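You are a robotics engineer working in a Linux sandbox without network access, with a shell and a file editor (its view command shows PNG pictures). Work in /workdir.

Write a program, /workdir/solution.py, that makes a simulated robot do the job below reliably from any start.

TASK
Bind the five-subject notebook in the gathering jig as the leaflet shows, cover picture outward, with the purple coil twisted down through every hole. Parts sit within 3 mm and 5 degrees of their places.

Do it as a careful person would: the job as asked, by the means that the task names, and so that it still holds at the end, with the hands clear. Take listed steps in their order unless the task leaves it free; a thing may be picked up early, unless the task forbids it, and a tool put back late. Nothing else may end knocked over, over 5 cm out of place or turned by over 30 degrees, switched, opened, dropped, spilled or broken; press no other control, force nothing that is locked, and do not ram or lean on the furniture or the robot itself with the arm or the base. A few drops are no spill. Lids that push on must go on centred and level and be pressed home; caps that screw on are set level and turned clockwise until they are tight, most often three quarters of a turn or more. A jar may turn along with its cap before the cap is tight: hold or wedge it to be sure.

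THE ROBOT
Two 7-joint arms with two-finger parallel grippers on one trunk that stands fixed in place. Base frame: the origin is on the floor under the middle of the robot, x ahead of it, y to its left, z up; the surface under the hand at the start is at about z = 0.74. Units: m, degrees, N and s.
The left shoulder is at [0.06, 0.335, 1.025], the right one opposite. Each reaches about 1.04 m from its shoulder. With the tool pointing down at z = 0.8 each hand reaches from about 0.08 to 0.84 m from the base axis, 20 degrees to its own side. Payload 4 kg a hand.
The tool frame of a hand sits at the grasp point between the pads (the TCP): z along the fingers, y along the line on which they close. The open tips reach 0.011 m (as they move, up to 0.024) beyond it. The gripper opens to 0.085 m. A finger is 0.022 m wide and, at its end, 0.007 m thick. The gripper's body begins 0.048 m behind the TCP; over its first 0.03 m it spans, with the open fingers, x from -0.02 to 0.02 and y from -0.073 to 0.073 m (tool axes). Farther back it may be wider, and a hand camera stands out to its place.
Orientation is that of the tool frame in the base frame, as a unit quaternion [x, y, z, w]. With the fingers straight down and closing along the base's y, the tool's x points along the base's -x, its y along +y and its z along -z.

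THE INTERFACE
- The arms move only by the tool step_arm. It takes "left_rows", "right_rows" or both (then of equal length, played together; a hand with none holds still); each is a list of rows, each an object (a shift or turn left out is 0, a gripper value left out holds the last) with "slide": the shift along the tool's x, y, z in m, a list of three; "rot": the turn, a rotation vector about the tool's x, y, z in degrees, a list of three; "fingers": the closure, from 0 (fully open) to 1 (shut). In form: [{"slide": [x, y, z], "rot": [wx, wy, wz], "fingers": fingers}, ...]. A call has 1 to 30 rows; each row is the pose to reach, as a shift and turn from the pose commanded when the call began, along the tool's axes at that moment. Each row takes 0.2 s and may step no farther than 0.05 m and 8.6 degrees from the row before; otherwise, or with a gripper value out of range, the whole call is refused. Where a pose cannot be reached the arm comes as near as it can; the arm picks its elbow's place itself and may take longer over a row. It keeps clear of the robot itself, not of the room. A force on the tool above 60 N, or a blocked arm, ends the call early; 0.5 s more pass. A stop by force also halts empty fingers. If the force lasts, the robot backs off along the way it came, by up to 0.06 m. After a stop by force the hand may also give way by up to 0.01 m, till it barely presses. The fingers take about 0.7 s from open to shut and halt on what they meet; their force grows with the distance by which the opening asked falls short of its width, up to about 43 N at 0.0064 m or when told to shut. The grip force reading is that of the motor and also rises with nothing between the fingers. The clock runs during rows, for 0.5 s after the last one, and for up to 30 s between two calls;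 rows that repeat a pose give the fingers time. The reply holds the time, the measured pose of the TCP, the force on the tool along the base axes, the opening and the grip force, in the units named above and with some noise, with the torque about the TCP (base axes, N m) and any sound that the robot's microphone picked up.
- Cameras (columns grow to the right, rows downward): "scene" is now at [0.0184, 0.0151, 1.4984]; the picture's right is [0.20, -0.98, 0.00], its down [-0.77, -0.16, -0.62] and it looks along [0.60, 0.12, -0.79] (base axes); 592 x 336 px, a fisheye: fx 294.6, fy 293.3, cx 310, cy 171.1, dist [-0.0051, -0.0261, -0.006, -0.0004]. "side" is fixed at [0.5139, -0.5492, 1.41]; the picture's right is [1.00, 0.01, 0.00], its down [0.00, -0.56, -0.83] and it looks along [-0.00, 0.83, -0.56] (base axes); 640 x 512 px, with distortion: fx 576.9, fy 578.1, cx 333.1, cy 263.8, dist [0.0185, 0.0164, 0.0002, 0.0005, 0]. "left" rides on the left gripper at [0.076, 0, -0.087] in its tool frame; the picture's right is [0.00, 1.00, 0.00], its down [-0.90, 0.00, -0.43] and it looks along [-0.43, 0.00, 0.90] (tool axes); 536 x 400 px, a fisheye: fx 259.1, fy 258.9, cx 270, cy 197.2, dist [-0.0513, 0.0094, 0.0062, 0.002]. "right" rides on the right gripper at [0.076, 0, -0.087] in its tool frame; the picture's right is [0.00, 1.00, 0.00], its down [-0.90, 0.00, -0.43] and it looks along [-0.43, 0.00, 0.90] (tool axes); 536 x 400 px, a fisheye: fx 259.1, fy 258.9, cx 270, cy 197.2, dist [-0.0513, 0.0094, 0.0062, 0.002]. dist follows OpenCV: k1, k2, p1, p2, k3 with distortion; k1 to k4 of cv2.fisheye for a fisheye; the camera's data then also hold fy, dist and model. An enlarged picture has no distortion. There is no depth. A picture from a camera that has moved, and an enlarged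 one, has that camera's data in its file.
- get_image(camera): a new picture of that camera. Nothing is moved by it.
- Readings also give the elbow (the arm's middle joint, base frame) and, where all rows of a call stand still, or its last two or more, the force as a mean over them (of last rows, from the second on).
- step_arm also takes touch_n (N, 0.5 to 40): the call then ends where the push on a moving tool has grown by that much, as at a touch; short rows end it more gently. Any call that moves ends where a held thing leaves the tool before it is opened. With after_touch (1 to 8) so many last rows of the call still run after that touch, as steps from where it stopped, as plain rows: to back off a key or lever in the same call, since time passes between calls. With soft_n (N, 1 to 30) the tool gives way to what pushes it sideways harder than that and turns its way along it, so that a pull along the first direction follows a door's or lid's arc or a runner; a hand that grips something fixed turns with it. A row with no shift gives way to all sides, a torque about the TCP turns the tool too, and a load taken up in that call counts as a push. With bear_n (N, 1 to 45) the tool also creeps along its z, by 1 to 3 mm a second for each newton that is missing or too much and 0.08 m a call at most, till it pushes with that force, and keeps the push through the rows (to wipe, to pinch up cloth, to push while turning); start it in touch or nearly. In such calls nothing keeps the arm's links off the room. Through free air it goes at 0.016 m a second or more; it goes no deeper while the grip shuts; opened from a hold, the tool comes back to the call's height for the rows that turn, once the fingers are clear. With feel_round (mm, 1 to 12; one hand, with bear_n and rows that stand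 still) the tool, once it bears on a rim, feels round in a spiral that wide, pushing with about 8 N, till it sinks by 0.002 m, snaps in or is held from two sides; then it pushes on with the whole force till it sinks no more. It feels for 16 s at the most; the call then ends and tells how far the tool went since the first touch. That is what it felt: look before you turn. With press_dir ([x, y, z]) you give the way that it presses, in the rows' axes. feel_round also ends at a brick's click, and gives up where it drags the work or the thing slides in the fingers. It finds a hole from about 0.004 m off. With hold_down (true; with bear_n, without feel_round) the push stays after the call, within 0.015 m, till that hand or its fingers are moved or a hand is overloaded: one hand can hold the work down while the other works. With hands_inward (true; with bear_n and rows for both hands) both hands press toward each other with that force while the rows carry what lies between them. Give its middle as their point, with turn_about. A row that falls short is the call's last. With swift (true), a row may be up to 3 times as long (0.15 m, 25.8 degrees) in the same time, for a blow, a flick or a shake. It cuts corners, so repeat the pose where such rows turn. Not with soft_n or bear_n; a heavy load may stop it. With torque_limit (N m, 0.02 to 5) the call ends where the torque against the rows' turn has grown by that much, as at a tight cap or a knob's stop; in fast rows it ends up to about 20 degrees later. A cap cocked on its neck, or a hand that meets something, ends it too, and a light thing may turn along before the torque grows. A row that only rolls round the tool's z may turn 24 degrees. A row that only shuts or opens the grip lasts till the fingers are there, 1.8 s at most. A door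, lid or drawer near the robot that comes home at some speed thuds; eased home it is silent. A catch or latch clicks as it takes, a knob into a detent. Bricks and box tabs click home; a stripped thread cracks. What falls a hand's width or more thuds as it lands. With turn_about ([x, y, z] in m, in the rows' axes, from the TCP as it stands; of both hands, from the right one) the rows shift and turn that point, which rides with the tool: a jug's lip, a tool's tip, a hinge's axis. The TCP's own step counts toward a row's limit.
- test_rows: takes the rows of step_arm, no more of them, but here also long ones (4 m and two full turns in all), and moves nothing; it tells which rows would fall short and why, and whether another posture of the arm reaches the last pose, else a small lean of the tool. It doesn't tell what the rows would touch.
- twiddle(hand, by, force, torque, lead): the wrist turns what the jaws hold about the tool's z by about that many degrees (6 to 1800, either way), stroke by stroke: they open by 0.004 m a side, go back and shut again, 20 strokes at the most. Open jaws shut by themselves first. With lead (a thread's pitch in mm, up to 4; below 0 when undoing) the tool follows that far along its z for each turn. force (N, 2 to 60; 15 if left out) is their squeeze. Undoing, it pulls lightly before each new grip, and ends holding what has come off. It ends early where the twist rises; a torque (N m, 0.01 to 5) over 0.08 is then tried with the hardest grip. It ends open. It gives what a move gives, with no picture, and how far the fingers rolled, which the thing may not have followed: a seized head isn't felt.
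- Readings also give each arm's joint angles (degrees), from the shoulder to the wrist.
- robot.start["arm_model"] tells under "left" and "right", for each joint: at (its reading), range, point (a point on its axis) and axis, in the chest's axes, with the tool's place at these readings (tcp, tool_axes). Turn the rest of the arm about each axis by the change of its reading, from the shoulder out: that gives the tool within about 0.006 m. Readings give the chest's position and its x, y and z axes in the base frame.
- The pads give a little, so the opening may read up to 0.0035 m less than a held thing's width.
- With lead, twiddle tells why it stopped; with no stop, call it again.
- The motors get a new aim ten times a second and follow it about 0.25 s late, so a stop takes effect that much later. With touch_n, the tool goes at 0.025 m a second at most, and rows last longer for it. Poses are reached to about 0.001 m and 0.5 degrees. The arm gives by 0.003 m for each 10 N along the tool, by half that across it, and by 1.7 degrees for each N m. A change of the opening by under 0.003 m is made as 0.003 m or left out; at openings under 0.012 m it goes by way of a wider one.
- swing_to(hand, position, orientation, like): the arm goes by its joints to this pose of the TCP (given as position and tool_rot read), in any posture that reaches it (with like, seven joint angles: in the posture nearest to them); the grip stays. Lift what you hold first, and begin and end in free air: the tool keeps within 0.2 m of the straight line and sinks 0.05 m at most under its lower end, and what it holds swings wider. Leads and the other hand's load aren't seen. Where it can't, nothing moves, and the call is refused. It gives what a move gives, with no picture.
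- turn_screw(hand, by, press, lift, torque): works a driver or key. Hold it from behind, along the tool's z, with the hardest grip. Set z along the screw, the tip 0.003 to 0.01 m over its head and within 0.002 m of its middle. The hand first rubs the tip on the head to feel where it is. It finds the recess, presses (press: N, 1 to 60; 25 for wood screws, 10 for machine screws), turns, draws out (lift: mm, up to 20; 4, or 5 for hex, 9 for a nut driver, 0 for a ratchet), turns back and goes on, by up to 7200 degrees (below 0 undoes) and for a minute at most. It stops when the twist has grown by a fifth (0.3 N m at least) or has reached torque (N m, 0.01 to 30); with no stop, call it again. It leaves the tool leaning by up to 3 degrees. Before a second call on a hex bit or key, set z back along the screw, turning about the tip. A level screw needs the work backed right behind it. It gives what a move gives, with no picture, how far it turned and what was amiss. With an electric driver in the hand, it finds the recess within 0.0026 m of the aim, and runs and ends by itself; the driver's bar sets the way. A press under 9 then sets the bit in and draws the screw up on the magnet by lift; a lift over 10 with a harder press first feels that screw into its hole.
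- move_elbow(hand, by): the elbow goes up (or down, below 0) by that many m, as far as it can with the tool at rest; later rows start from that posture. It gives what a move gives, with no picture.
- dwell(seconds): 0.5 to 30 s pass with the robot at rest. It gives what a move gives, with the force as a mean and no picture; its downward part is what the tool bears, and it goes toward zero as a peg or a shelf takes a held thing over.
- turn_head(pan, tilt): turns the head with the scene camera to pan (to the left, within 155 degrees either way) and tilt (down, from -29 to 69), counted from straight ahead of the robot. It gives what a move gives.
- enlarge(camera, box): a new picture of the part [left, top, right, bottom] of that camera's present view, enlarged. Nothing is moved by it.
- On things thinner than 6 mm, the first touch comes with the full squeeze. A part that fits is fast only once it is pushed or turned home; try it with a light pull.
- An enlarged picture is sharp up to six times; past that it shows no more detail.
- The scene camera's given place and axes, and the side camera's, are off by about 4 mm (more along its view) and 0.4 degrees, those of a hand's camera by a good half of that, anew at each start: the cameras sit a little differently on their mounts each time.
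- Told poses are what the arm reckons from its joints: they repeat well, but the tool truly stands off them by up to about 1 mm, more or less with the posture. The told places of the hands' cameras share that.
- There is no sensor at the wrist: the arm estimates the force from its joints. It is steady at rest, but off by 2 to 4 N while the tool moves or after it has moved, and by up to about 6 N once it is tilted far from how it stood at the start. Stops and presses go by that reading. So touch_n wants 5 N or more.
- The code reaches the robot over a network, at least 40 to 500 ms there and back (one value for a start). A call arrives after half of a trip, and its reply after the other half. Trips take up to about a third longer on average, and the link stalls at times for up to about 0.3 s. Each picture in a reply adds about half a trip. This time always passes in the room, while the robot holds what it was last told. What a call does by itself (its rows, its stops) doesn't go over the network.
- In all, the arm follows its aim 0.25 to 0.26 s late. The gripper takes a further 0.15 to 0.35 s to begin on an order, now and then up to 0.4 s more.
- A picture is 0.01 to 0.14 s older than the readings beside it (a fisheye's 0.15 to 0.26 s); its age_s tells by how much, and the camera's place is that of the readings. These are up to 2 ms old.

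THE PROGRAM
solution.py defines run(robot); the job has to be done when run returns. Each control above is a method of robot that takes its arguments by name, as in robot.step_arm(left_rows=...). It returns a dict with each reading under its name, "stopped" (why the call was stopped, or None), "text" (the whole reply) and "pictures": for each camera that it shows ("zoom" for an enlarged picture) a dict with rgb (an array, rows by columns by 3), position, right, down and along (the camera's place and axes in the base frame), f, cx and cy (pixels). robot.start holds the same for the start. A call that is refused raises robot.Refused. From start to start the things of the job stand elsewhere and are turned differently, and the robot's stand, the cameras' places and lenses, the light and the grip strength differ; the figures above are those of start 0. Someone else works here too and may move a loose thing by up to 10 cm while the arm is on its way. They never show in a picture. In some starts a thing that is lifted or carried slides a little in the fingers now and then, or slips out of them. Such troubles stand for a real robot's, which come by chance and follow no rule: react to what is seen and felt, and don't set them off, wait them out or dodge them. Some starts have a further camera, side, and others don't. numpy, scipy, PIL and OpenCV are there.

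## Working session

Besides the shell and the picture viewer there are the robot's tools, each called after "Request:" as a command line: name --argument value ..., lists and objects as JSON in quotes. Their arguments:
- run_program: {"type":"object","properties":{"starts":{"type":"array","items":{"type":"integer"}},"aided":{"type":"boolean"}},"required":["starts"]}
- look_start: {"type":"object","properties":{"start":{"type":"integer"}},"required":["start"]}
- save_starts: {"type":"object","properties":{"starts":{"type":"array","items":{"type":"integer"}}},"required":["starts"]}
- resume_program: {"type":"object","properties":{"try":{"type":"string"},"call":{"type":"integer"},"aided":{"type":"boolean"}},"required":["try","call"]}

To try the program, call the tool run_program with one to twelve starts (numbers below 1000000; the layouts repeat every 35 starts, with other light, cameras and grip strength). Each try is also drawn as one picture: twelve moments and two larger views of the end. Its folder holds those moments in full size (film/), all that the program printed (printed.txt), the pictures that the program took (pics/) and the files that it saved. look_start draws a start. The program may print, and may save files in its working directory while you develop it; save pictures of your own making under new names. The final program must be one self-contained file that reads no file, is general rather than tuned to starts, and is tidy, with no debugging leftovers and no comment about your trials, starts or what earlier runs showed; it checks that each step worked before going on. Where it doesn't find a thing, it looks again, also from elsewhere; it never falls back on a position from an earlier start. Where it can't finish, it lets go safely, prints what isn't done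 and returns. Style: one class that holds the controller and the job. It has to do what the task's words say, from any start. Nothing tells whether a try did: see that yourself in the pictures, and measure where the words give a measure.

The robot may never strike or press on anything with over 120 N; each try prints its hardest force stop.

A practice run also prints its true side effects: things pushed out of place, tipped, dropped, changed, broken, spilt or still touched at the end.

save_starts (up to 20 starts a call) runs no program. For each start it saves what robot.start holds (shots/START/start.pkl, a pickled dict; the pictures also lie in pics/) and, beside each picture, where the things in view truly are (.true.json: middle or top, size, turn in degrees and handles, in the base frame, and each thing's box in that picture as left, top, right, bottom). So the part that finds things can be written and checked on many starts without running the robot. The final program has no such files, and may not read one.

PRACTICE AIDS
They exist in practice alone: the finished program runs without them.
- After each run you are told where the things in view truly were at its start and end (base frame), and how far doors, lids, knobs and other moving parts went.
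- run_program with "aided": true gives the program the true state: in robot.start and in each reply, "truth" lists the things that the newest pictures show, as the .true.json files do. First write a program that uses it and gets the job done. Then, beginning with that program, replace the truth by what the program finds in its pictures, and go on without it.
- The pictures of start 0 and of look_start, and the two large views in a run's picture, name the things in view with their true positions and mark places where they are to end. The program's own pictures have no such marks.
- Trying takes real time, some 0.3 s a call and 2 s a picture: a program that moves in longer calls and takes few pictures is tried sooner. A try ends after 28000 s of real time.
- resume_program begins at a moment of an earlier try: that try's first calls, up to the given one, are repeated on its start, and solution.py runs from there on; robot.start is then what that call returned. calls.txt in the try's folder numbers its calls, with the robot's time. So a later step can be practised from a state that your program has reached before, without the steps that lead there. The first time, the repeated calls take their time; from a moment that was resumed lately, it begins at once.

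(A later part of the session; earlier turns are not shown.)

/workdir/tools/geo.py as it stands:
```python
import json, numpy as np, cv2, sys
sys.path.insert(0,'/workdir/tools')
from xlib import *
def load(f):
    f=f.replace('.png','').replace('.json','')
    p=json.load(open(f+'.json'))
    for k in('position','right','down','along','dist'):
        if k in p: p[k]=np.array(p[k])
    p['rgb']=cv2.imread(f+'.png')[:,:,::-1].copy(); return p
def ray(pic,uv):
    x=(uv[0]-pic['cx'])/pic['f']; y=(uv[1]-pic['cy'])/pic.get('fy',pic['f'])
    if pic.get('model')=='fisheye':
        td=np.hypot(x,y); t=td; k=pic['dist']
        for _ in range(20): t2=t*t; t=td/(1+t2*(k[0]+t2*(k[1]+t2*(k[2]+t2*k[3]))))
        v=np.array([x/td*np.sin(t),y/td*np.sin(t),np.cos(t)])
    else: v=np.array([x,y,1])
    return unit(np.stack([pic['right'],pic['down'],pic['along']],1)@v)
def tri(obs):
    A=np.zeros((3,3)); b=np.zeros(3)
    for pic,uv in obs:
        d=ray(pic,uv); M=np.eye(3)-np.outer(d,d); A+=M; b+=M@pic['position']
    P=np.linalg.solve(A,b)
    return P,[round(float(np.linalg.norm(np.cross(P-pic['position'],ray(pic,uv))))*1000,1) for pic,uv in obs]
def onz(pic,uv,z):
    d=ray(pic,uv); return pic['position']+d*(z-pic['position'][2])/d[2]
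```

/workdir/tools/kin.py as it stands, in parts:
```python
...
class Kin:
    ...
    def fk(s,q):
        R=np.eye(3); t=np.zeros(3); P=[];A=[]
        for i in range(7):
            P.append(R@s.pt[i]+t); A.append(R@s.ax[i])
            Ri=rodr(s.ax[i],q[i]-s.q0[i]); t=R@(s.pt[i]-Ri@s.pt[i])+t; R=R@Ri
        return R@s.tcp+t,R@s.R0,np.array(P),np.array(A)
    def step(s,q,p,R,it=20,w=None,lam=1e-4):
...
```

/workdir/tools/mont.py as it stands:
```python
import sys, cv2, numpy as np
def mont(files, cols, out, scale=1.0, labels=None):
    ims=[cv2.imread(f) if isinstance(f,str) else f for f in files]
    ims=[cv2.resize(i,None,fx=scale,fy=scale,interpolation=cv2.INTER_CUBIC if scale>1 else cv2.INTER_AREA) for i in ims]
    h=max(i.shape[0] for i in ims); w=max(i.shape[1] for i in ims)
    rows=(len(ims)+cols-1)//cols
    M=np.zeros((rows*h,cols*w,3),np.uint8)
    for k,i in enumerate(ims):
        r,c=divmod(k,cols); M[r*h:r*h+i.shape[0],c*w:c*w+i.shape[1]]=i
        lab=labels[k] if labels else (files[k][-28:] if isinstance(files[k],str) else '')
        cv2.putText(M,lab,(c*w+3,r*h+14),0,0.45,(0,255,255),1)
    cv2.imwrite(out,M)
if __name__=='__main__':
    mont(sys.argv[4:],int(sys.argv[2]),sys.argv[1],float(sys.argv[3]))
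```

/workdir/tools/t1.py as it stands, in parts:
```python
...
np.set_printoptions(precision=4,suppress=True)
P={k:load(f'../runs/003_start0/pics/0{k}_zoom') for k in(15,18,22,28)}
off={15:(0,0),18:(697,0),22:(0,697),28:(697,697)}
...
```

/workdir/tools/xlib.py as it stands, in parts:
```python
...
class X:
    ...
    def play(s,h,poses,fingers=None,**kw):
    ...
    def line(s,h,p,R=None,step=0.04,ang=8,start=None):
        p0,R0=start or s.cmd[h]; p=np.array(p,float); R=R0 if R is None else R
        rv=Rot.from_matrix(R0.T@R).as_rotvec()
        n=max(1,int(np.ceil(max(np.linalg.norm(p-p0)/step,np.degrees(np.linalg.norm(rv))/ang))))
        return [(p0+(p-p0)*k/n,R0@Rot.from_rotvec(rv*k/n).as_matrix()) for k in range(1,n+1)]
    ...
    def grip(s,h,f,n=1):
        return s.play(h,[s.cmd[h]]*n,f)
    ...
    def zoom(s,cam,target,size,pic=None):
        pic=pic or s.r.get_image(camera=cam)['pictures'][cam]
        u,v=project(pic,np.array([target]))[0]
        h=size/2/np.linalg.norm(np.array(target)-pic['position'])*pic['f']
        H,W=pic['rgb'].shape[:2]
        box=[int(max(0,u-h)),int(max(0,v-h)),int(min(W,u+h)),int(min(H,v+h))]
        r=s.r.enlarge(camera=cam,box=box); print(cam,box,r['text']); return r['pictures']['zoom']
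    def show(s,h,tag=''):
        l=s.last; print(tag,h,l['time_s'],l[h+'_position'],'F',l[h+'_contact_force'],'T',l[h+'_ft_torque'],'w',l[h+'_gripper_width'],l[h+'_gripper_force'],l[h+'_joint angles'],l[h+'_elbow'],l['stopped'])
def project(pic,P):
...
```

```bash
cd /workdir/tools; cat > fit.py <<'E'
from geo import *
from scipy.optimize import least_squares
from scipy.spatial import ConvexHull
from scipy.ndimage import map_coordinates
np.set_printoptions(precision=4,suppress=True,linewidth=160)
def Rz(a): return Rot.from_euler('z',a).as_matrix()
def Ry(a): return Rot.from_euler('y',a).as_matrix()
def prism(prof,y0,y1,R=np.eye(3),swap=False):
    n=len(prof); V=np.array([[a,y,b] for y in(y0,y1) for a,b in prof])
    if swap: V=V[:,[1,0,2]]
    V=V@R.T
    E=[(i,(i+1)%n) for i in range(n)]+[(n+i,n+(i+1)%n) for i in range(n)]+[(i,n+i) for i in range(n)]
    return V,np.array(E)
def rect(a0,a1,b0,b1): return [(a0,b0),(a1,b0),(a1,b1),(a0,b1)]
def planes(V): return np.unique(np.round(ConvexHull(V).equations,6),axis=0)
def hidden(P,eye,solids,eps=0.0004):
    D=eye-P; out=np.zeros(len(P),bool)
    for eq in solids:
        a=P@eq[:,:3].T+eq[:,3]+eps; b=D@eq[:,:3].T
        with np.errstate(divide='ignore',invalid='ignore'): t=-a/b
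        lo=np.where(b<0,t,-np.inf).max(1); hi=np.where(b>0,t,np.inf).min(1)
        out|=(np.maximum(lo,0)<np.minimum(hi,1))
    return out
def adj(pic,e):
    q=dict(pic); C=np.stack([pic['right'],pic['down'],pic['along']],1)
    q['position']=pic['position']+C@e[:3]; C=C@Rot.from_rotvec(e[3:]).as_matrix()
    q['right'],q['down'],q['along']=C.T; return q
def prep(pic):
    if 'lg' not in pic: pic['lg']=cv2.GaussianBlur(np.log(pic['rgb'].astype(np.float32)+25),(0,0),0.7)
    return pic['lg']
def search(pic,uv,tan,R):
    im=prep(pic); nr=np.stack([-tan[:,1],tan[:,0]],1); s=np.arange(-R-1,R+1.01,0.5)
    prof=0
    for t in(-3,-1.5,0,1.5,3):
        xy=(uv[:,None]+s[None,:,None]*nr[:,None]+t*tan[:,None]).astype(np.float32)
        prof=prof+cv2.remap(im,xy[...,0],xy[...,1],cv2.INTER_LINEAR,borderMode=cv2.BORDER_REPLICATE)/5
    g=np.linalg.norm(prof[:,2:]-prof[:,:-2],axis=2); s=s[1:-1]
    pk=(g[:,1:-1]>=g[:,2:])&(g[:,1:-1]>g[:,:-2])
    sc=np.where(pk,g[:,1:-1]*np.exp(-0.5*(s[1:-1]/R)**2*2),0); i=sc.argmax(1)+1; r=np.arange(len(uv))
    a,b,c=g[r,i-1],g[r,i],g[r,i+1]; d=s[i]+0.25*(a-c)/np.minimum(a-2*b+c,-1e-9)
    return nr,d,np.where(sc.max(1)>0,b,0)
def fit(model,x0,sig,pics,camidx,radii,ds=0.003,verbose=False):
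    """model(x)->(segs,solids); camidx[i]: index of 6 hand-eye params in x"""
    x=x0.copy()
    for Rmm in radii:
        segs,solids=model(x); solids=[planes(V) for V in solids]
        L=np.linalg.norm(segs[:,1]-segs[:,0],axis=1); n=np.maximum(1,(L/ds).astype(int))
        si=np.repeat(np.arange(len(segs)),n); tt=np.concatenate([(np.arange(k)+.5)/k for k in n])
        pts=lambda S,si,tt:S[si,0]+(S[si,1]-S[si,0])*tt[:,None]
        P=pts(segs,si,tt); T=(segs[si,1]-segs[si,0])/L[si,None]; obs=[]
        for pic,ci in zip(pics,camidx):
            prep(pic); q=adj(pic,x[ci:ci+6]); uv=project(q,P); tn=project(q,P+T*1e-4)-uv; ln=np.linalg.norm(tn,axis=1); tn/=ln[:,None]
            H,W=pic['rgb'].shape[:2]; sc=pic['f']/np.median(np.linalg.norm(P-q['position'],axis=1))/1000
            ok=~hidden(P,q['position'],solids)&(uv>6).all(1)&(uv[:,0]<W-6)&(uv[:,1]<H-6)&(ln>0.03*sc)
            if ok.sum()<3: continue
            nr,d,g=search(q,uv[ok],tn[ok],max(1.5,Rmm*sc)); k=g>0.04
            obs.append((pic,ci,si[ok][k],tt[ok][k],nr[k],(uv[ok]+nr*d[:,None])[k],np.sqrt(np.minimum(g[k],0.25)/0.25)/sc))
        def res(x):
            S,_=model(x)
            return np.concatenate([((project(adj(p,x[ci:ci+6]),pts(S,a,b))-uv)*nr).sum(1)*w for p,ci,a,b,nr,uv,w in obs]+[(x-x0)/sig*0.3])
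        s=least_squares(res,x,x_scale=1e-3,loss='cauchy',f_scale=max(0.15,Rmm/4),max_nfev=12); x=s.x
        if verbose: print(Rmm,len(s.fun),np.median(np.abs(s.fun)))
    return x
def draw(pic,segs,solids,scale=2):
    im=cv2.resize(pic['rgb'][:,:,::-1],None,fx=scale,fy=scale,interpolation=cv2.INTER_CUBIC)
    im=(255*(im/255.)**0.7).astype(np.uint8)
    so=[planes(V) for V in solids]
    for a,b in segs:
        P=np.linspace(a,b,max(2,int(np.linalg.norm(a-b)/0.0012))); P=P[~hidden(P,pic['position'],so)]
        for u,v in (project(pic,P)+.5)*scale-.5: cv2.circle(im,(int(round(u)),int(round(v))),0,(0,0,255),-1)
    return im
E
cat > t3.py <<'E'
from fit import *
from mont import mont
S0=dict(px=.055,py=.0875,pz=.006,lean=np.radians(10),bn0=-.0052,bn1=0,bu=.1344,yr=-.06,yl=.028,fn0=-.028,fn1=-.024,fu=.0893,fch=.008,ft=.001,fl=.0295,flt=.005,fly=.034,ey=-.056,eu=.105,ech=.008,et=.001,en=-.0225,
 pn0=-.0316,pn1=.005,pu=.0172,py0=.035,py1=.074,lx0=-.0508,lx1=-.0349,ly0=-.0475,ly1=.0424,sx=.045,sy=.0775,sr=.0045)
K=list(S0)
def jig(s):
    R=Ry(s['lean']); g=type('o',(),s)
    so=[prism(rect(-g.px,g.px,0,g.pz),-g.py,g.py),prism(rect(g.bn0,g.bn1,g.fl,g.bu),g.yr,g.yl,R),
      prism([(g.fn0,g.fl),(g.fn1,g.fl),(g.fn1,g.fu-g.fch),(g.fn0+g.ft,g.fu),(g.fn0,g.fu)],g.yr,g.yl,R),
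      prism(rect(g.fn0,g.bn1,g.fl-g.flt,g.fl),g.yr,g.fly,R),
      prism([(g.yr,g.fl),(g.ey,g.fl),(g.ey,g.eu-g.ech),(g.yr+g.et,g.eu),(g.yr,g.eu)],g.en,g.bn0,R,True),
      prism(rect(g.pn0,g.pn1,g.pu-.003,g.pu),g.py0,g.py1,R)]
    segs=[V[E] for V,E in so]
    V,E=prism(rect(g.lx0,g.lx1,g.pz,g.pz+.0003),g.ly0,g.ly1); segs.append(V[E[[2,6,10,11]]])
    a=np.linspace(0,2*np.pi,9)
    for i in(-1,1):
        for j in(-1,1):
            c=np.stack([i*g.sx+g.sr*np.cos(a),j*g.sy+g.sr*np.sin(a),0*a+g.pz+.0005],1); segs.append(np.stack([c[:-1],c[1:]],1))
    return np.concatenate(segs),[V for V,E in so]
def model(x):
    segs,so=jig(dict(zip(K,x[22:]))); R=Rz(x[3]); t=x[:3]
    return segs@R.T+t,[V@R.T+t for V in so]
if __name__=='__main__':
    fs=[f'003_start0/pics/0{k}_zoom' for k in(15,18,22,28,31)]+[f'004_start0/pics/0{k}_zoom' for k in(23,27,44,47)]+['002_start0/pics/008_zoom']
    pics=[load('../runs/'+f) for f in fs]; ci=[4]*7+[10]*2+[16]
    x0=np.r_[.6084,.1426,.74,0,.0025,.0025,.0029,0,-.003,0,np.zeros(12),[S0[k] for k in K]]
    sig=np.r_[.01,.01,.00001,.1,[.003]*3,[.005]*3,[.003]*3,[.005]*3,[.005]*3,[.008]*3,[1e-6]*len(K)]
    x=fit(model,x0,sig,pics,ci,[6,4,3,2,1.5],verbose=True); print(x[:22])
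    sig[22:]=0.002; sig[22+K.index('lean')]=.01
    x=fit(model,x,sig,pics,ci,[1.5,1,1,.7,.7],verbose=True); print(x[:22]); print({k:round(v,4) for k,v in zip(K,x[22:].tolist())})
    np.save('jigfit.npy',x)
    segs,so=model(x)
    mont([draw(adj(pics[i],x[ci[i]:ci[i]+6]),segs,so,1.5) for i in(1,2,3,6)],2,'../v/a.png')
E
time python3 t3.py
```

```text
6 7898 0.45610692261824126
4 7815 0.36731565252023873
3 7786 0.3108961811318823
2 7676 0.2648197038799983
1.5 7610 0.2010997200751947
[ 0.6084  0.142   0.7407 -0.0003  0.0019  0.0021  0.0033 -0.0015 -0.002  -0.0005 -0.0021  0.0021  0.0022  0.0028  0.0051  0.0023 -0.0032 -0.0018  0.0093
 -0.0028  0.0032 -0.0002]
1.5 7625 0.13151119348847065
1 7492 0.11521028903990399
1 7536 0.11162250206591767
0.7 7377 0.09844198408461051
0.7 7384 0.0979315366645245
[ 0.6084  0.1421  0.7414 -0.001   0.0016  0.002   0.0037 -0.0018 -0.0013  0.0008 -0.0022  0.0012  0.0024  0.0007  0.0051  0.0041 -0.0012 -0.0018  0.0094
 -0.0029  0.0013  0.0008]
{'px': 0.0546, 'py': 0.0869, 'pz': 0.0051, 'lean': 0.1734, 'bn0': -0.0049, 'bn1': 0.0008, 'bu': 0.133, 'yr': -0.0601, 'yl': 0.0277, 'fn0': -0.0283, 'fn1': -0.0222, 'fu': 0.0884, 'fch': 0.0084, 'ft': 0.0021, 'fl': 0.0292, 'flt': 0.0059, 'fly': 0.0338, 'ey': -0.0556, 'eu': 0.1035, 'ech': 0.0049, 'et': 0.0017, 'en': -0.0223, 'pn0': -0.0316, 'pn1': 0.0058, 'pu': 0.0161, 'py0': 0.0342, 'py1': 0.0738, 'lx0': -0.0508, 'lx1': -0.0347, 'ly0': -0.0473, 'ly1': 0.0426, 'sx': 0.045, 'sy': 0.0777, 'sr': 0.0046}
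real	0m7.237s
user	0m12.913s
sys	0m0.211s
```

View /workdir/v/a.png

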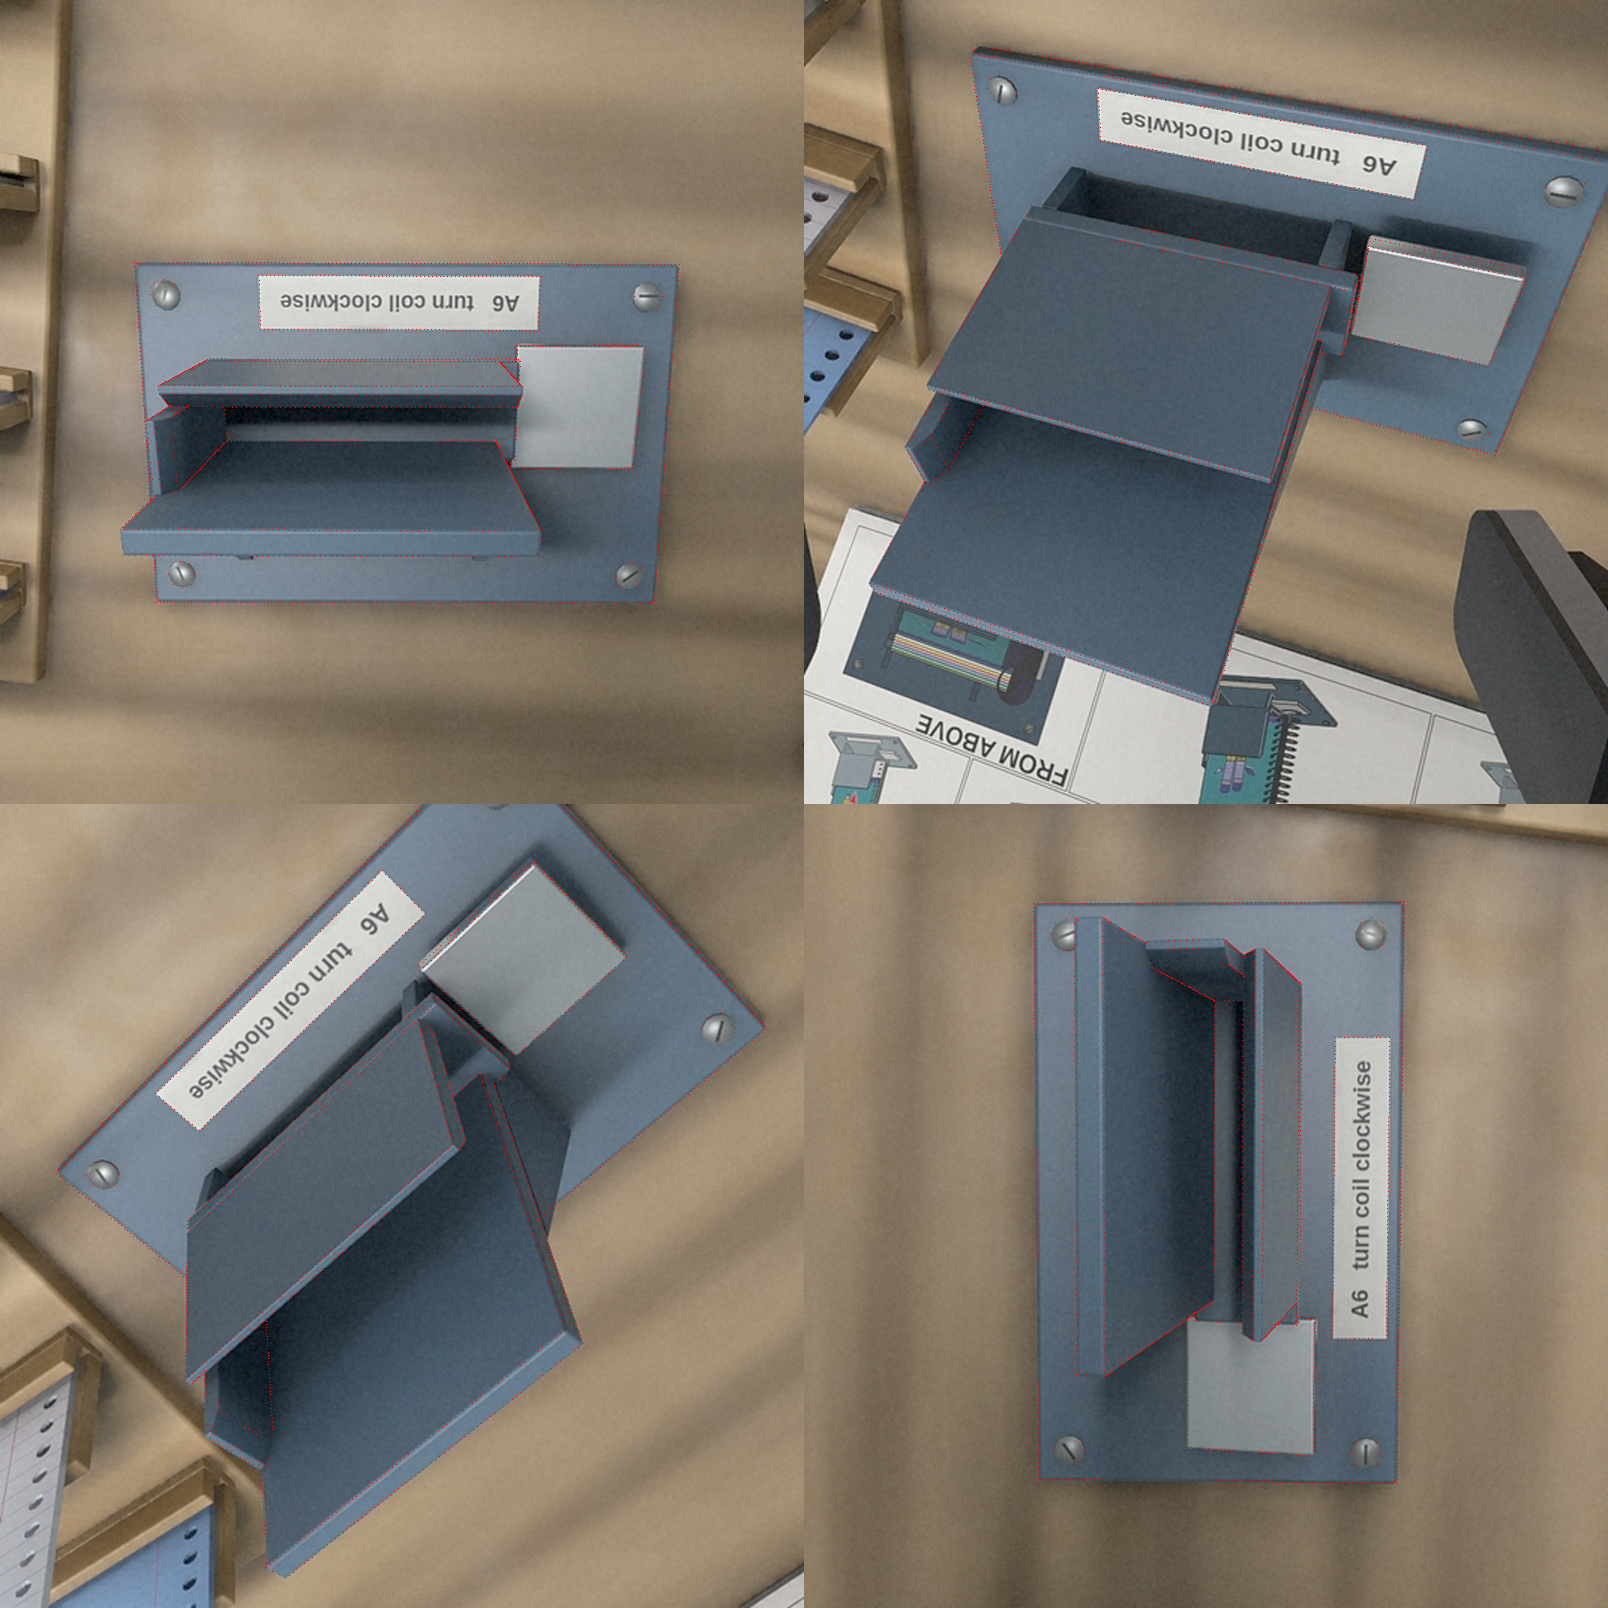

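```bash
cd /workdir/tools; cat > t4.py <<'E'
from t3 import *
import pickle
xs=np.load('jigfit.npy'); SH=dict(zip(K,xs[22:])); segs0,so0=jig(SH)
def feat(rgb):
    f=np.log(cv2.GaussianBlur(rgb,(0,0),0.7).astype(np.float32)+8); return np.stack([f[...,2]-f[...,0],f[...,1]-f[...,0],f.mean(2)],-1)
g=np.array([(a,b,.006) for a in np.arange(-.05,.051,.01) for b in np.arange(-.08,.081,.01)])
lab=np.array([(-.043,b,.006) for b in np.arange(-.04,.04,.008)])
pad=np.array([(a,b,.019) for a in(-.018,-.008) for b in(.045,.055,.065)])
g=g[~((g[:,0]<-.03)&(abs(g[:,1])<.055))&~((g[:,1]>.03)&(g[:,0]<.015)&(g[:,0]>-.035))]
wall=np.array([(-.005,b,u) for b in(-.05,-.02,.02) for u in(.07,.1,.125)])@Ry(.1745).T
ring=np.array([(-.063,b,0) for b in np.arange(-.08,.081,.02)]+[(a,s*.097,0) for a in(-.05,-.03,-.01) for s in(-1,1)])
out=[];ims=[]
for s in range(20):
    st=pickle.load(open(f'../shots/{s}/start.pkl','rb'))
    pics=[st['pictures'][k] for k in('left','scene','side') if k in st['pictures']]
    X_,Y_,A=np.meshgrid(np.arange(.45,.78,.006),np.arange(.03,.36,.006),np.radians(np.arange(-32,33,4)),indexing='ij'); X_,Y_,A=X_.ravel(),Y_.ravel(),A.ravel()
    tot=0
    for p in pics:
        F=feat(p['rgb']); H,W=F.shape[:2]
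        def val(P):
            Q=np.stack([X_[:,None]+np.cos(A)[:,None]*P[:,0]-np.sin(A)[:,None]*P[:,1],Y_[:,None]+np.sin(A)[:,None]*P[:,0]+np.cos(A)[:,None]*P[:,1],.74+P[:,2]+0*A[:,None]],-1)
            uv=np.round(project(p,Q)).astype(int); return F[uv[...,1].clip(0,H-1),uv[...,0].clip(0,W-1)]
        bl=lambda v:((v[...,0]>.2)&(v[...,2]<4.7)&(v[...,1]<v[...,0])).mean(1)
        vg=val(np.r_[g[::2],wall]); vl=val(lab)
        tot=tot+bl(vg)-0.6*bl(val(ring))+0.5*np.clip(vl[...,2].mean(1)-vg[...,2].mean(1),0,1)*(abs(vl[...,0])<.25).mean(1)
    i=tot.argmax()
    def model(x): R=Rz(x[3]); return segs0@R.T+x[:3],[V@R.T+x[:3] for V in so0]
    x0=np.r_[X_[i],Y_[i],.7409,A[i],np.zeros(18)]; sig=np.r_[.02,.02,1e-5,.3,[.002]*3,[.004]*3,[.004]*3,[.007]*3,[.004]*3,[.007]*3]
    x=fit(model,x0,sig,pics,[4,10,16],[9,6,4,3,3],ds=.005)
    th={t['name']+str(t['size']):t for k in('scene','left','right','side') for t in json.load(open(f'../shots/{s}/pics/000_{k}.true.json'))['things']} if 'side' in st['pictures'] else {}
    print(s,np.round(x[:2],3),round(np.degrees(x[3]),1),round(tot[i],2),'side' in st['pictures'] and st['pictures']['side']['position'],[t['centre'] for n,t in th.items() if 'leaf' in n]); out.append(x[:4])
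    q=adj(pics[-1],x[16:22]); im=draw(q,*model(x),2); u,v=(project(q,x[:3]+[0,0,.05])*2).astype(int); ims.append(im[max(0,v-140):v+140,max(0,u-140):u+140])
np.save('jigs.npy',out); mont(ims,7,'../v/a.png',labels=[str(i) for i in range(20)])
E
time python3 t4.py
```

```text
0 [0.606 0.139] 0.2 3.78 [ 0.5139 -0.5492  1.41  ] []
1 [0.657 0.189] 0.1 3.83 [ 0.9162 -0.2587  1.6206] []
2 [0.66  0.147] 0.3 3.79 [ 0.5867 -0.3754  1.6652] []
3 [0.606 0.19 ] 0.3 3.2 [ 0.7845 -0.2763  1.6324] []
4 [0.61  0.145] 0.0 3.88 [ 0.5213 -0.8196  1.7047] []
5 [0.613 0.244] 0.2 2.78 [ 0.3979 -0.8098  1.6028] []
6 [0.56  0.192] -0.0 3.75 [ 0.6945 -0.7614  1.6219] []
7 [0.556 0.138] 0.0 3.88 [-0.0524 -0.3253  1.4439] []
8 [0.608 0.143] -0.2 3.23 [ 0.4223 -0.4003  1.5962] []
9 [0.558 0.249] 0.1 3.99 [ 0.6575 -0.5082  1.4242] []
10 [0.606 0.141] -0.4 4.17 [ 0.8486 -0.5884  1.8392] []
11 [0.656 0.192] 0.1 3.31 [ 0.2083 -0.7706  1.5164] []
12 [0.658 0.141] 0.0 3.55 [ 0.2686 -0.5158  1.9589] []
13 [0.557 0.244] -0.1 3.41 [ 0.2189 -0.6751  1.5806] []
14 [0.558 0.192] 0.9 2.49 [ 0.0058 -0.5672  2.2417] []
15 [0.559 0.194] -0.1 3.82 [ 0.8038 -0.4759  1.3723] []
16 [0.558 0.242] 0.3 3.99 [-0.0199 -0.2775  1.3645] []
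17 [0.657 0.192] 0.7 3.38 [ 0.1439 -0.4628  1.7803] []
18 [0.655 0.14 ] -0.2 3.87 [ 0.8882 -0.2785  1.6126] []
19 [0.605 0.142] 0.2 4.05 [ 0.6525 -0.3667  1.5819] []
real	0m30.869s
user	0m32.788s
sys	0m5.963s
```

View /workdir/v/a.png

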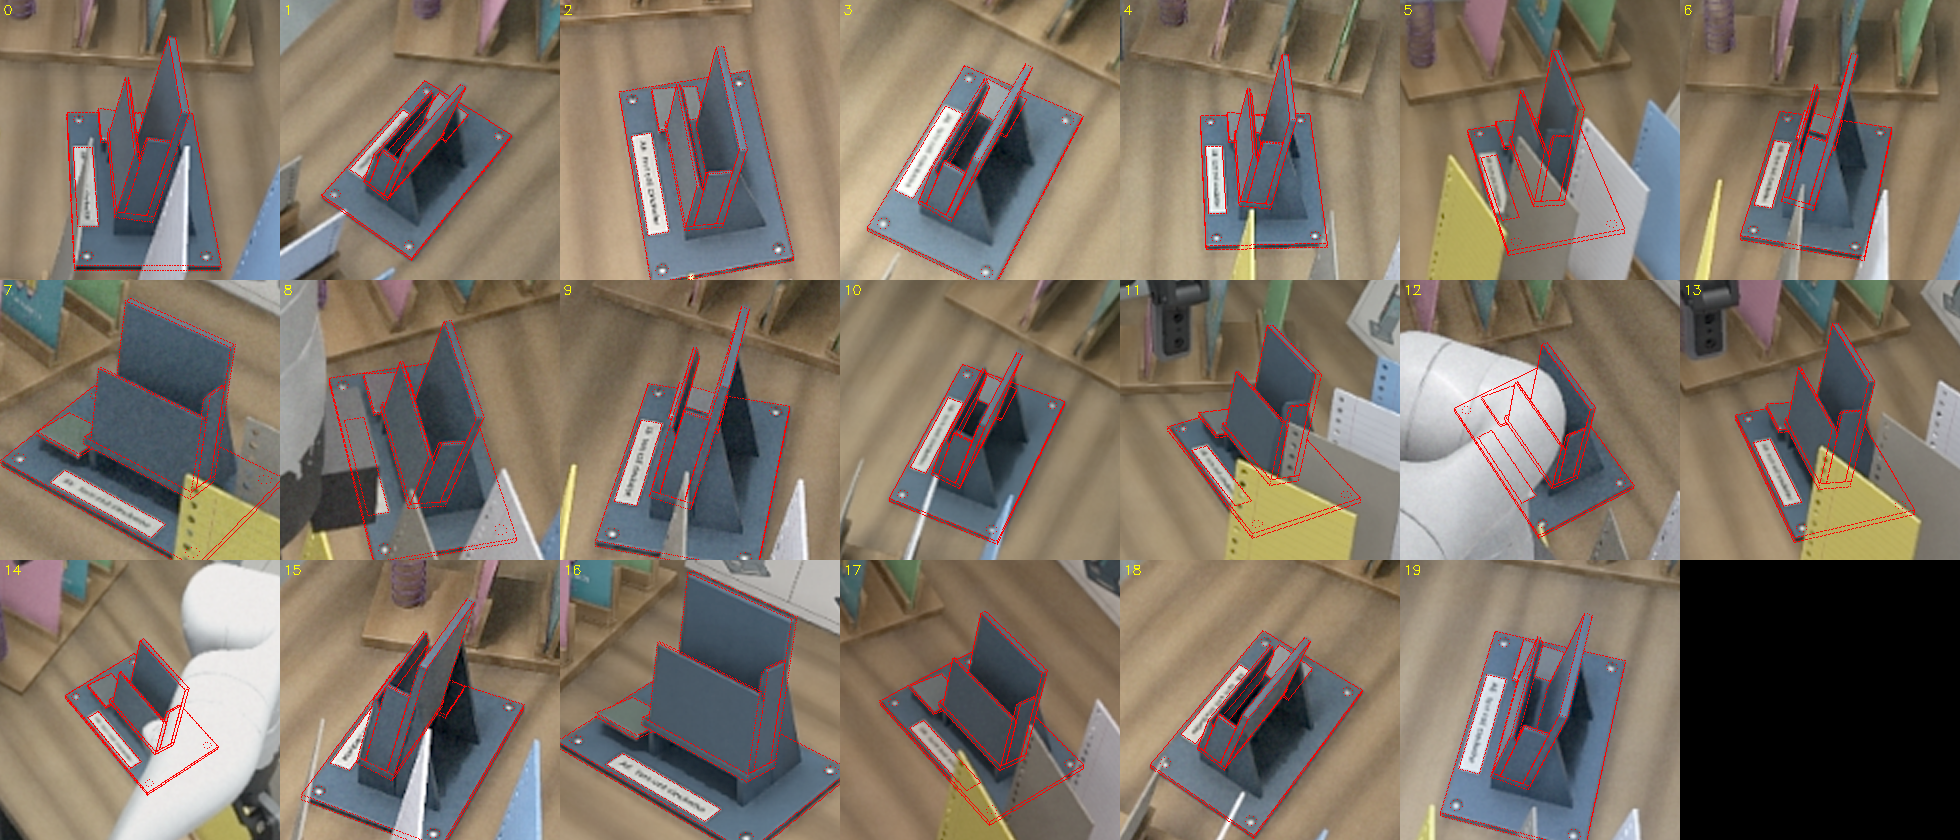

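```bash
cd /workdir/tools; cat > t5.py <<'E'
from fit import *
from mont import mont
xs=np.load('jigfit.npy')
S0=dict(w=.0525,h=.148,t=.0024,lean=np.radians(10),lip0=-.0095,lip1=-.0045,liph=.012,lipw=.055,r0=0.0001,r1=.005,rh=.045,rw=.04,hy=.0465,hu=.0075,hp=.0095,hr=.0022,fl=-.004)
K=list(S0)
def slot(s):
    g=type('o',(),s); R=Ry(g.lean)
    so=[prism(rect(-g.t,0,0,g.h),-g.w,g.w,R),prism(rect(g.lip0,g.lip1,g.fl,g.liph),-g.lipw,g.lipw,R),prism(rect(g.r0,g.r1,g.fl,g.rh),-g.rw,g.rw,R)]
    segs=[V[E] for V,E in so]; a=np.linspace(0,2*np.pi,7)
    for k in range(0,15):
        c=np.stack([0*a-g.t-.0001,g.hy+g.hr*np.cos(a),g.h-g.hu-k*g.hp+g.hr*np.sin(a)],1)@R.T; segs.append(np.stack([c[:-1],c[1:]],1))
    return np.concatenate(segs),[V for V,E in so]
def model(x):
    segs,so=slot(dict(zip(K,x[22:]))); R=Rz(x[3]); t=x[:3]
    return segs@R.T+t,[V@R.T+t for V in so]
ims=[]
for c,yaw,fs,ci in[((.477,-.02),-8,['004_start0/pics/0%d_zoom'%k for k in(32,34,38,40)],[10]*4),((.585,.362),-5,['004_start0/pics/0%02d_zoom'%k for k in(7,15,20)]+['002_start0/pics/009_zoom'],[4,4,4,16])]:
    pics=[load('../runs/'+f) for f in fs]; y=np.radians(yaw)
    x0=np.r_[c[0]-.0117*np.cos(y),c[1]-.0117*np.sin(y),.7565,y,xs[4:22],[S0[k] for k in K]]
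    sig=np.r_[.002,.002,.001,.02,[1e-6]*18,[1e-6]*len(K)]
    x=fit(model,x0,sig,pics,ci,[3,2,1.5]); sig[22+2:]=.004; sig[22+K.index('hp')]=.0005
    x=fit(model,x,sig,pics,ci,[4,3,2,1.5,1,1,.7],verbose=False); print(x[:4],x0[:4]); print({k:round(v,4) for k,v in zip(K,x[22:].tolist())})
    ims+=[draw(adj(pics[i],x[ci[i]:ci[i]+6]),*model(x),1.3) for i in ((1,2,3) if yaw==-8 else (1,2,3))]
mont(ims,3,'../v/a.png',0.85)
E
python3 t5.py
```

```text
[ 0.4657 -0.0189  0.7565 -0.1329] [ 0.4654 -0.0184  0.7565 -0.1396]
{'w': 0.0525, 'h': 0.148, 't': 0.0025, 'lean': 0.1772, 'lip0': -0.0087, 'lip1': -0.0038, 'liph': 0.0114, 'lipw': 0.0553, 'r0': 0.0001, 'r1': 0.0039, 'rh': 0.0536, 'rw': 0.0355, 'hy': 0.0446, 'hu': 0.0071, 'hp': 0.0096, 'hr': 0.0026, 'fl': -0.0051}
[ 0.5722  0.363   0.7566 -0.0678] [ 0.5733  0.363   0.7565 -0.0873]
{'w': 0.0525, 'h': 0.148, 't': 0.0, 'lean': 0.1792, 'lip0': -0.0059, 'lip1': -0.0009, 'liph': 0.0056, 'lipw': 0.0529, 'r0': 0.0005, 'r1': 0.0084, 'rh': 0.0078, 'rw': 0.0136, 'hy': 0.0452, 'hu': 0.0075, 'hp': 0.0096, 'hr': 0.0027, 'fl': -0.004}
```

View /workdir/v/a.png

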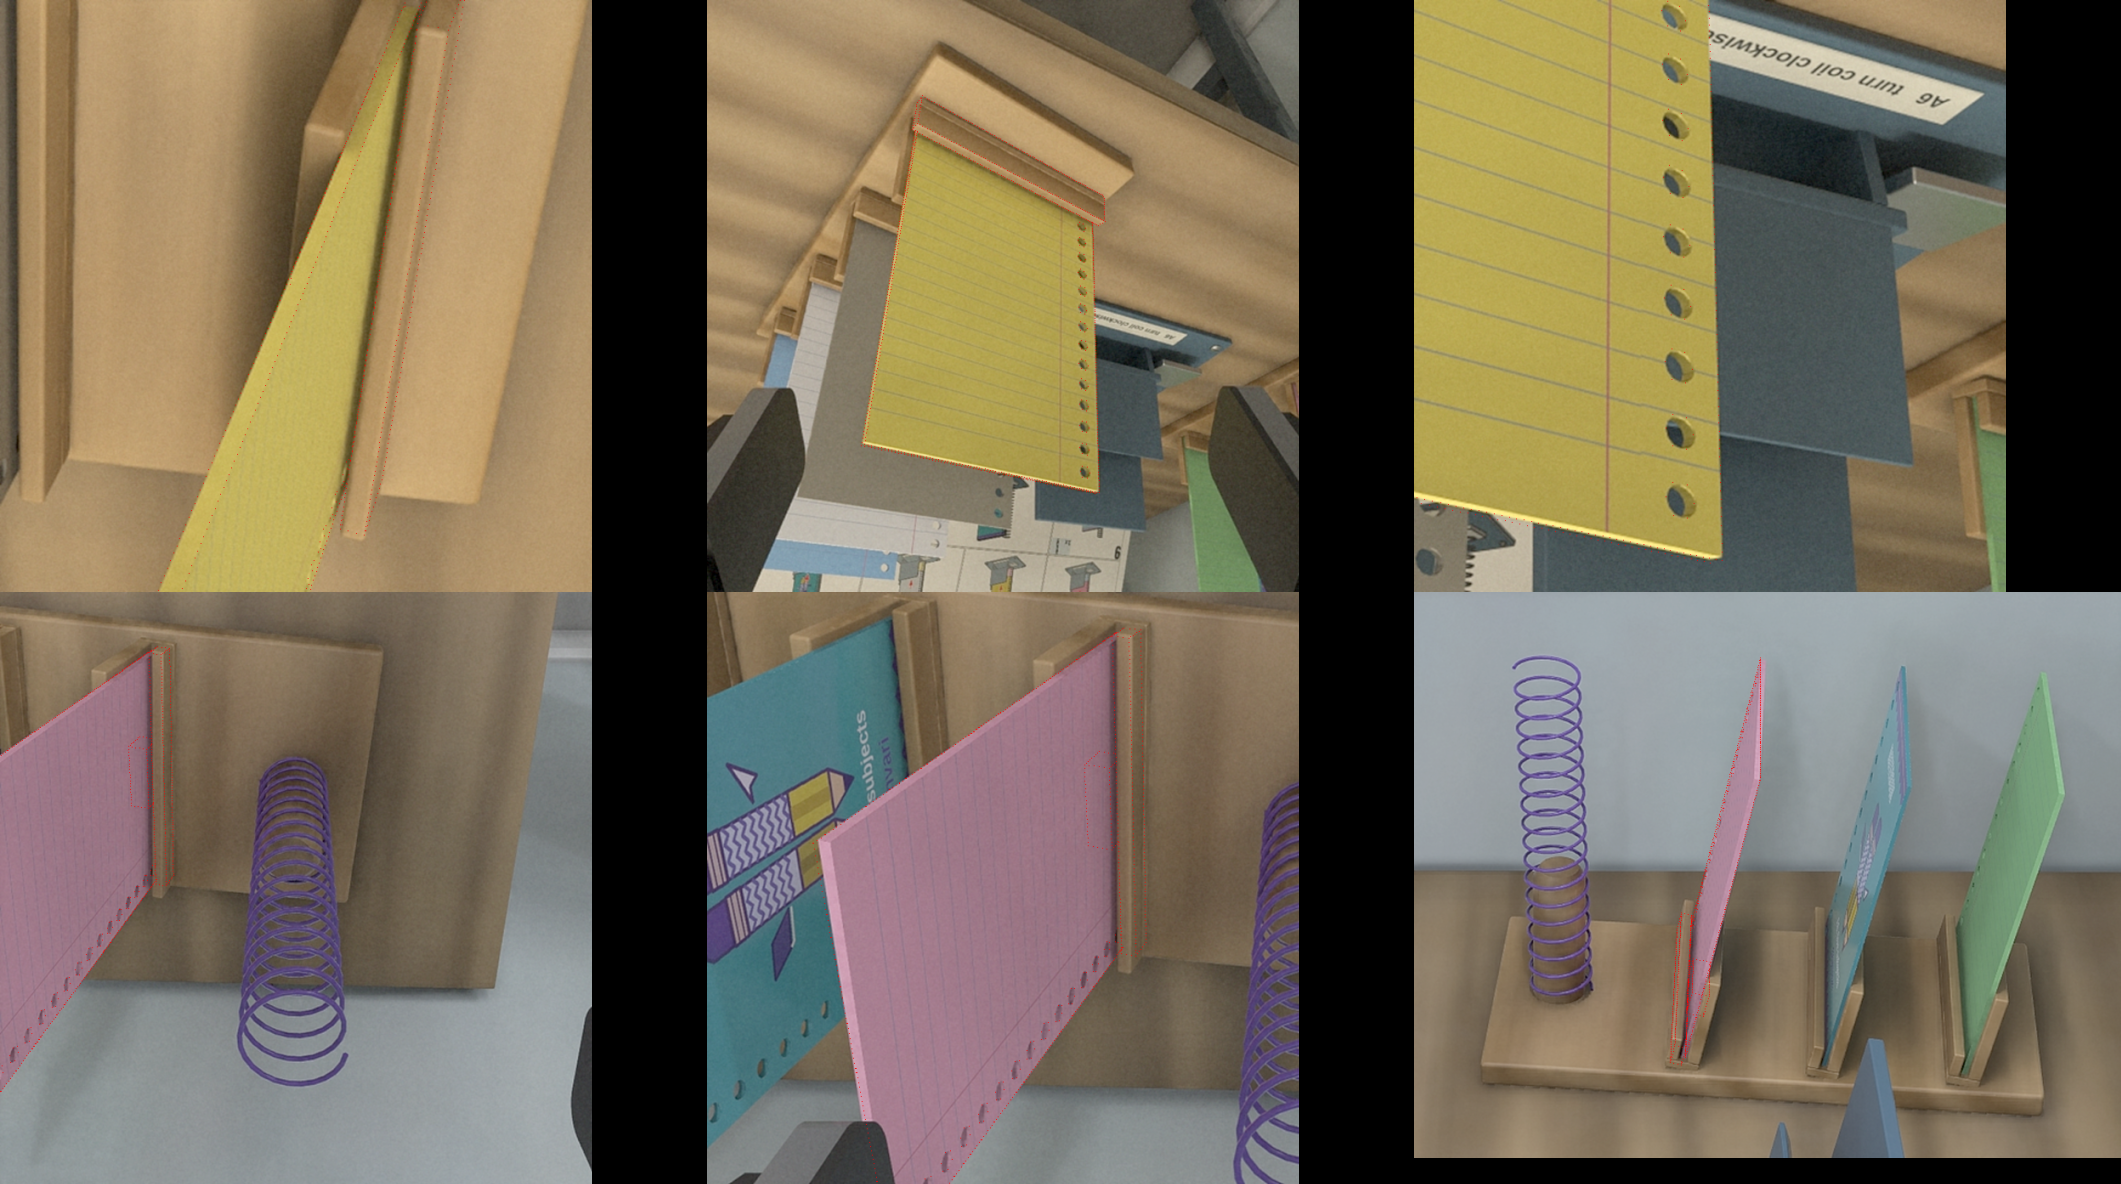

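```bash
cd /workdir; cat > tools/exp1.py <<'E'
def Rx(a): return Rot.from_euler('x',a,degrees=True).as_matrix()
def Ry(a): return Rot.from_euler('y',a,degrees=True).as_matrix()
def Rz(a): return Rot.from_euler('z',a,degrees=True).as_matrix()
def T(p=(0,0,0),R=np.eye(3)):
    M=np.eye(4); M[:3,:3]=R; M[:3,3]=p; return M
def pr(M): return M[:3,3].copy(),M[:3,:3].copy()
D0=np.diag([-1.,1,-1])
def grasp(th,side,depth=0.012):
    t=np.radians(th); z=-np.array([0,np.sin(t),np.cos(t)]); xx=side*np.array([0,np.cos(t),-np.sin(t)])
    return T(np.array([0,0,0.148-depth])-0.024*z,np.stack([xx,np.cross(z,xx),z],1))
def path(x,h,Ms,step=0.03,ang=7):
    out=[]; cur=x.cmd[h]
    for M in Ms: out+=x.line(h,*pr(M),step=step,ang=ang,start=cur); cur=out[-1]
    return out
def clo(w): return float(np.clip(1-w/0.085,0,1))
def swing(x,h,M,like):
    t=x.last['time_s']
    x.last=x.r.swing_to(hand=h,position=M[:3,3].tolist(),orientation=Rot.from_matrix(M[:3,:3]).as_quat().tolist(),like=list(like)); x.cmd[h]=pr(M); x.show(h,'swing %.1f'%(x.last['time_s']-t))
def postures(k,M,j7):
    out=[]
    p,R=pr(M); S=k.pt[1]; W=p-0.3095*R[:,2]; az=np.degrees(np.arctan2(W[1]-S[1],W[0]-S[0]))*np.sign(k.ax[0][2])
    for sw in(0,-25,25,-50,50):
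      for j7 in(-120,0,120):
        q=np.radians([az,35,0,65,0,70,j7]); p0,R0,_,_=k.fk(q); rv=Rot.from_matrix(R0.T@R).as_rotvec()
        if np.linalg.norm(rv)>1.6: continue
        q[2]=np.radians(sw); p0,R0,_,_=k.fk(q); rv=Rot.from_matrix(R0.T@R).as_rotvec()
        for t in np.linspace(0,1,8): q=k.step(q,p0+(p-p0)*t,R0@Rot.from_rotvec(rv*t).as_matrix(),it=4,lam=1e-3)
        q=k.step(q,p,R); q[6]=(q[6]+np.pi)%(2*np.pi)-np.pi
        if np.linalg.norm(k.fk(q)[0]-p)<1e-3: out.append(q); break
    return out
def simulate(k,q,Ms,wall):
    m=1e9; cur=k.fk(q)[:2]
    for M in Ms:
        p,R=pr(M); p0,R0=cur; rv=Rot.from_matrix(R0.T@R).as_rotvec(); n=int(max(np.linalg.norm(p-p0)/.04,np.linalg.norm(rv)/.15))+1
        for t in np.arange(1,n+1)/n:
            q=k.step(q,p0+(p-p0)*t,R0@Rot.from_rotvec(rv*t).as_matrix(),it=3); P=k.fk(q)[2]
            m=min(m,np.min(np.r_[q-k.lim[:,0],k.lim[:,1]-q])*0.15,wall-0.065-P[3][1],wall-0.05-P[5][1])
        cur=p,R
    return m
TH=dict(back=.002,cover=.002)
def stack(x,robot,JIG):
    K={h:Kin(robot.start,h) for h in('left','right')}
    tr=robot.start['truth']; sh=[t for t in tr if t['size'][:2]==[0.105,0.148]]
    L=sorted([t for t in sh if t['centre'][1]>JIG[1]],key=lambda t:t['centre'][0]); Rr=sorted([t for t in sh if t['centre'][1]<JIG[1]],key=lambda t:t['centre'][0])
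    order=[('back',Rr[1]),('green',L[2]),('blue',Rr[3]),('pink',L[0]),('yellow',Rr[0]),('white',Rr[2]),('cover',L[1])]
    PK=T([JIG[0],JIG[1],.74],Ry(10))@T([-.005,-.0556+.0525,.030])
    park={'left':T([.33,.27,1.10],Rz(90)@D0),'right':T([.36,-.28,1.10],Rz(-90)@D0)}
    for h in park: swing(x,h,park[h],np.degrees(postures(K[h],park[h],0)[0]))
    used=0;prev=None
    for i,(name,t) in enumerate(order):
        S=T(t['centre'],Rz(t['yaw']+90)@Ry(10))@T([0,0,-.074]); tk=TH.get(name,.0023)
        best=[]
        for h in K:
          for th in(0,15,-15,30,-30,45,-45):
            for side in(1,-1):
              if side*th>20: continue
              for f0,f2 in((3,15),(6,30),(6,45)):
                G=grasp(th,side); g=S@T(R=Ry(-f0))
                n=-used-tk/2-0.0007; rel=0.012+0.011*abs(np.sin(np.radians(th)))+0.003
                pre=S@T([-.003,0,.04],Ry(-f0-8))@T([0.02,0,0])
                W=[S@T([-.02,0,.10],Ry(-f0-f2/2)),S@T([0,0,.03],Ry(-f0)),g,S@T([0,0,.018],Ry(-f0)),S@T([-.002,0,.06],Ry(-f0-f2/4)),S@T([-.02,0,.185],Ry(-f2)),
                   PK@T([-.04,.003,.175],Ry(-f2)),PK@T([n-.004,.003,.085],Ry(-f2/4)),PK@T([n,.002,.066],Ry(-2)),PK@T([n,.002,.04],Ry(-.5)),PK@T([n,.002,rel]),PK@T([n,-.0005,rel]),PK@T([n-.01,0,rel+.04],Ry(-5))]
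                W=[w@G for w in W]
                d=max(np.linalg.norm(w[:3,3]-0.3095*w[:3,2]-K[h].pt[1]) for w in W)
                if d<0.725: best.append((abs(th)/45*.02+f2/45*.01+max(0,d-.69),h,th,side,f0,f2,W,d))
        best.sort(key=lambda b:b[0]); ch=None
        for b in best:
            c=[(simulate(K[b[1]],q,b[6],JIG[1]+.355),q) for q in postures(K[b[1]],b[6][0],0)]
            c=[z for z in c if z[0]>0.02]
            if c: ch=b; q=c[0][1]; break
        _,h,th,side,f0,f2,W,d=ch; print('##',name,h,th,side,f0,f2,round(d,3),np.round(np.degrees(q)))
        if prev and prev!=h: swing(x,prev,park[prev],np.degrees(postures(K[prev],park[prev],0)[0]))
        prev=h
        swing(x,h,W[0],np.degrees(q))
        x.play(h,path(x,h,W[1:2]),clo(.04)); x.play(h,path(x,h,W[2:3],.015)); x.show(h,'at')
        x.grip(h,1.0); x.show(h,'shut')
        x.play(h,path(x,h,W[3:4],.006)+x.line(h,*pr(W[4]),step=.015,start=pr(W[3]))); x.show(h,'lift')
        x.play(h,path(x,h,W[5:9])); x.show(h,'entry')
        if i in(0,3,6): x.zoom('scene',PK[:3,3]+[0,0,.12],.26)
        x.play(h,path(x,h,W[9:11],.006)+[pr(W[11])]*2); x.show(h,'in')
        x.grip(h,clo(.016)); x.play(h,path(x,h,W[12:]))
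        print([(u['name'],u['centre'],u['yaw'],u['tilt']) for u in x.r.get_image(camera='scene')['truth'] if abs(u['centre'][1]-JIG[1])<.06 and u['size'][1]==.148])
        used+=tk
    swing(x,prev,park[prev],np.degrees(postures(K[prev],park[prev],0)[0]))
    x.zoom('scene',PK[:3,3]+[0,0,.08],.2); x.zoom('side',PK[:3,3]+[0,0,.08],.2)
E
cat > tools/run1.py <<'E'
def run(robot):
    x=X(robot); stack(x,robot,(0.5584,0.1921))
E
cat tools/xlib.py tools/kin.py tools/exp1.py tools/run1.py > solution.py
```

```text
(no output)
```

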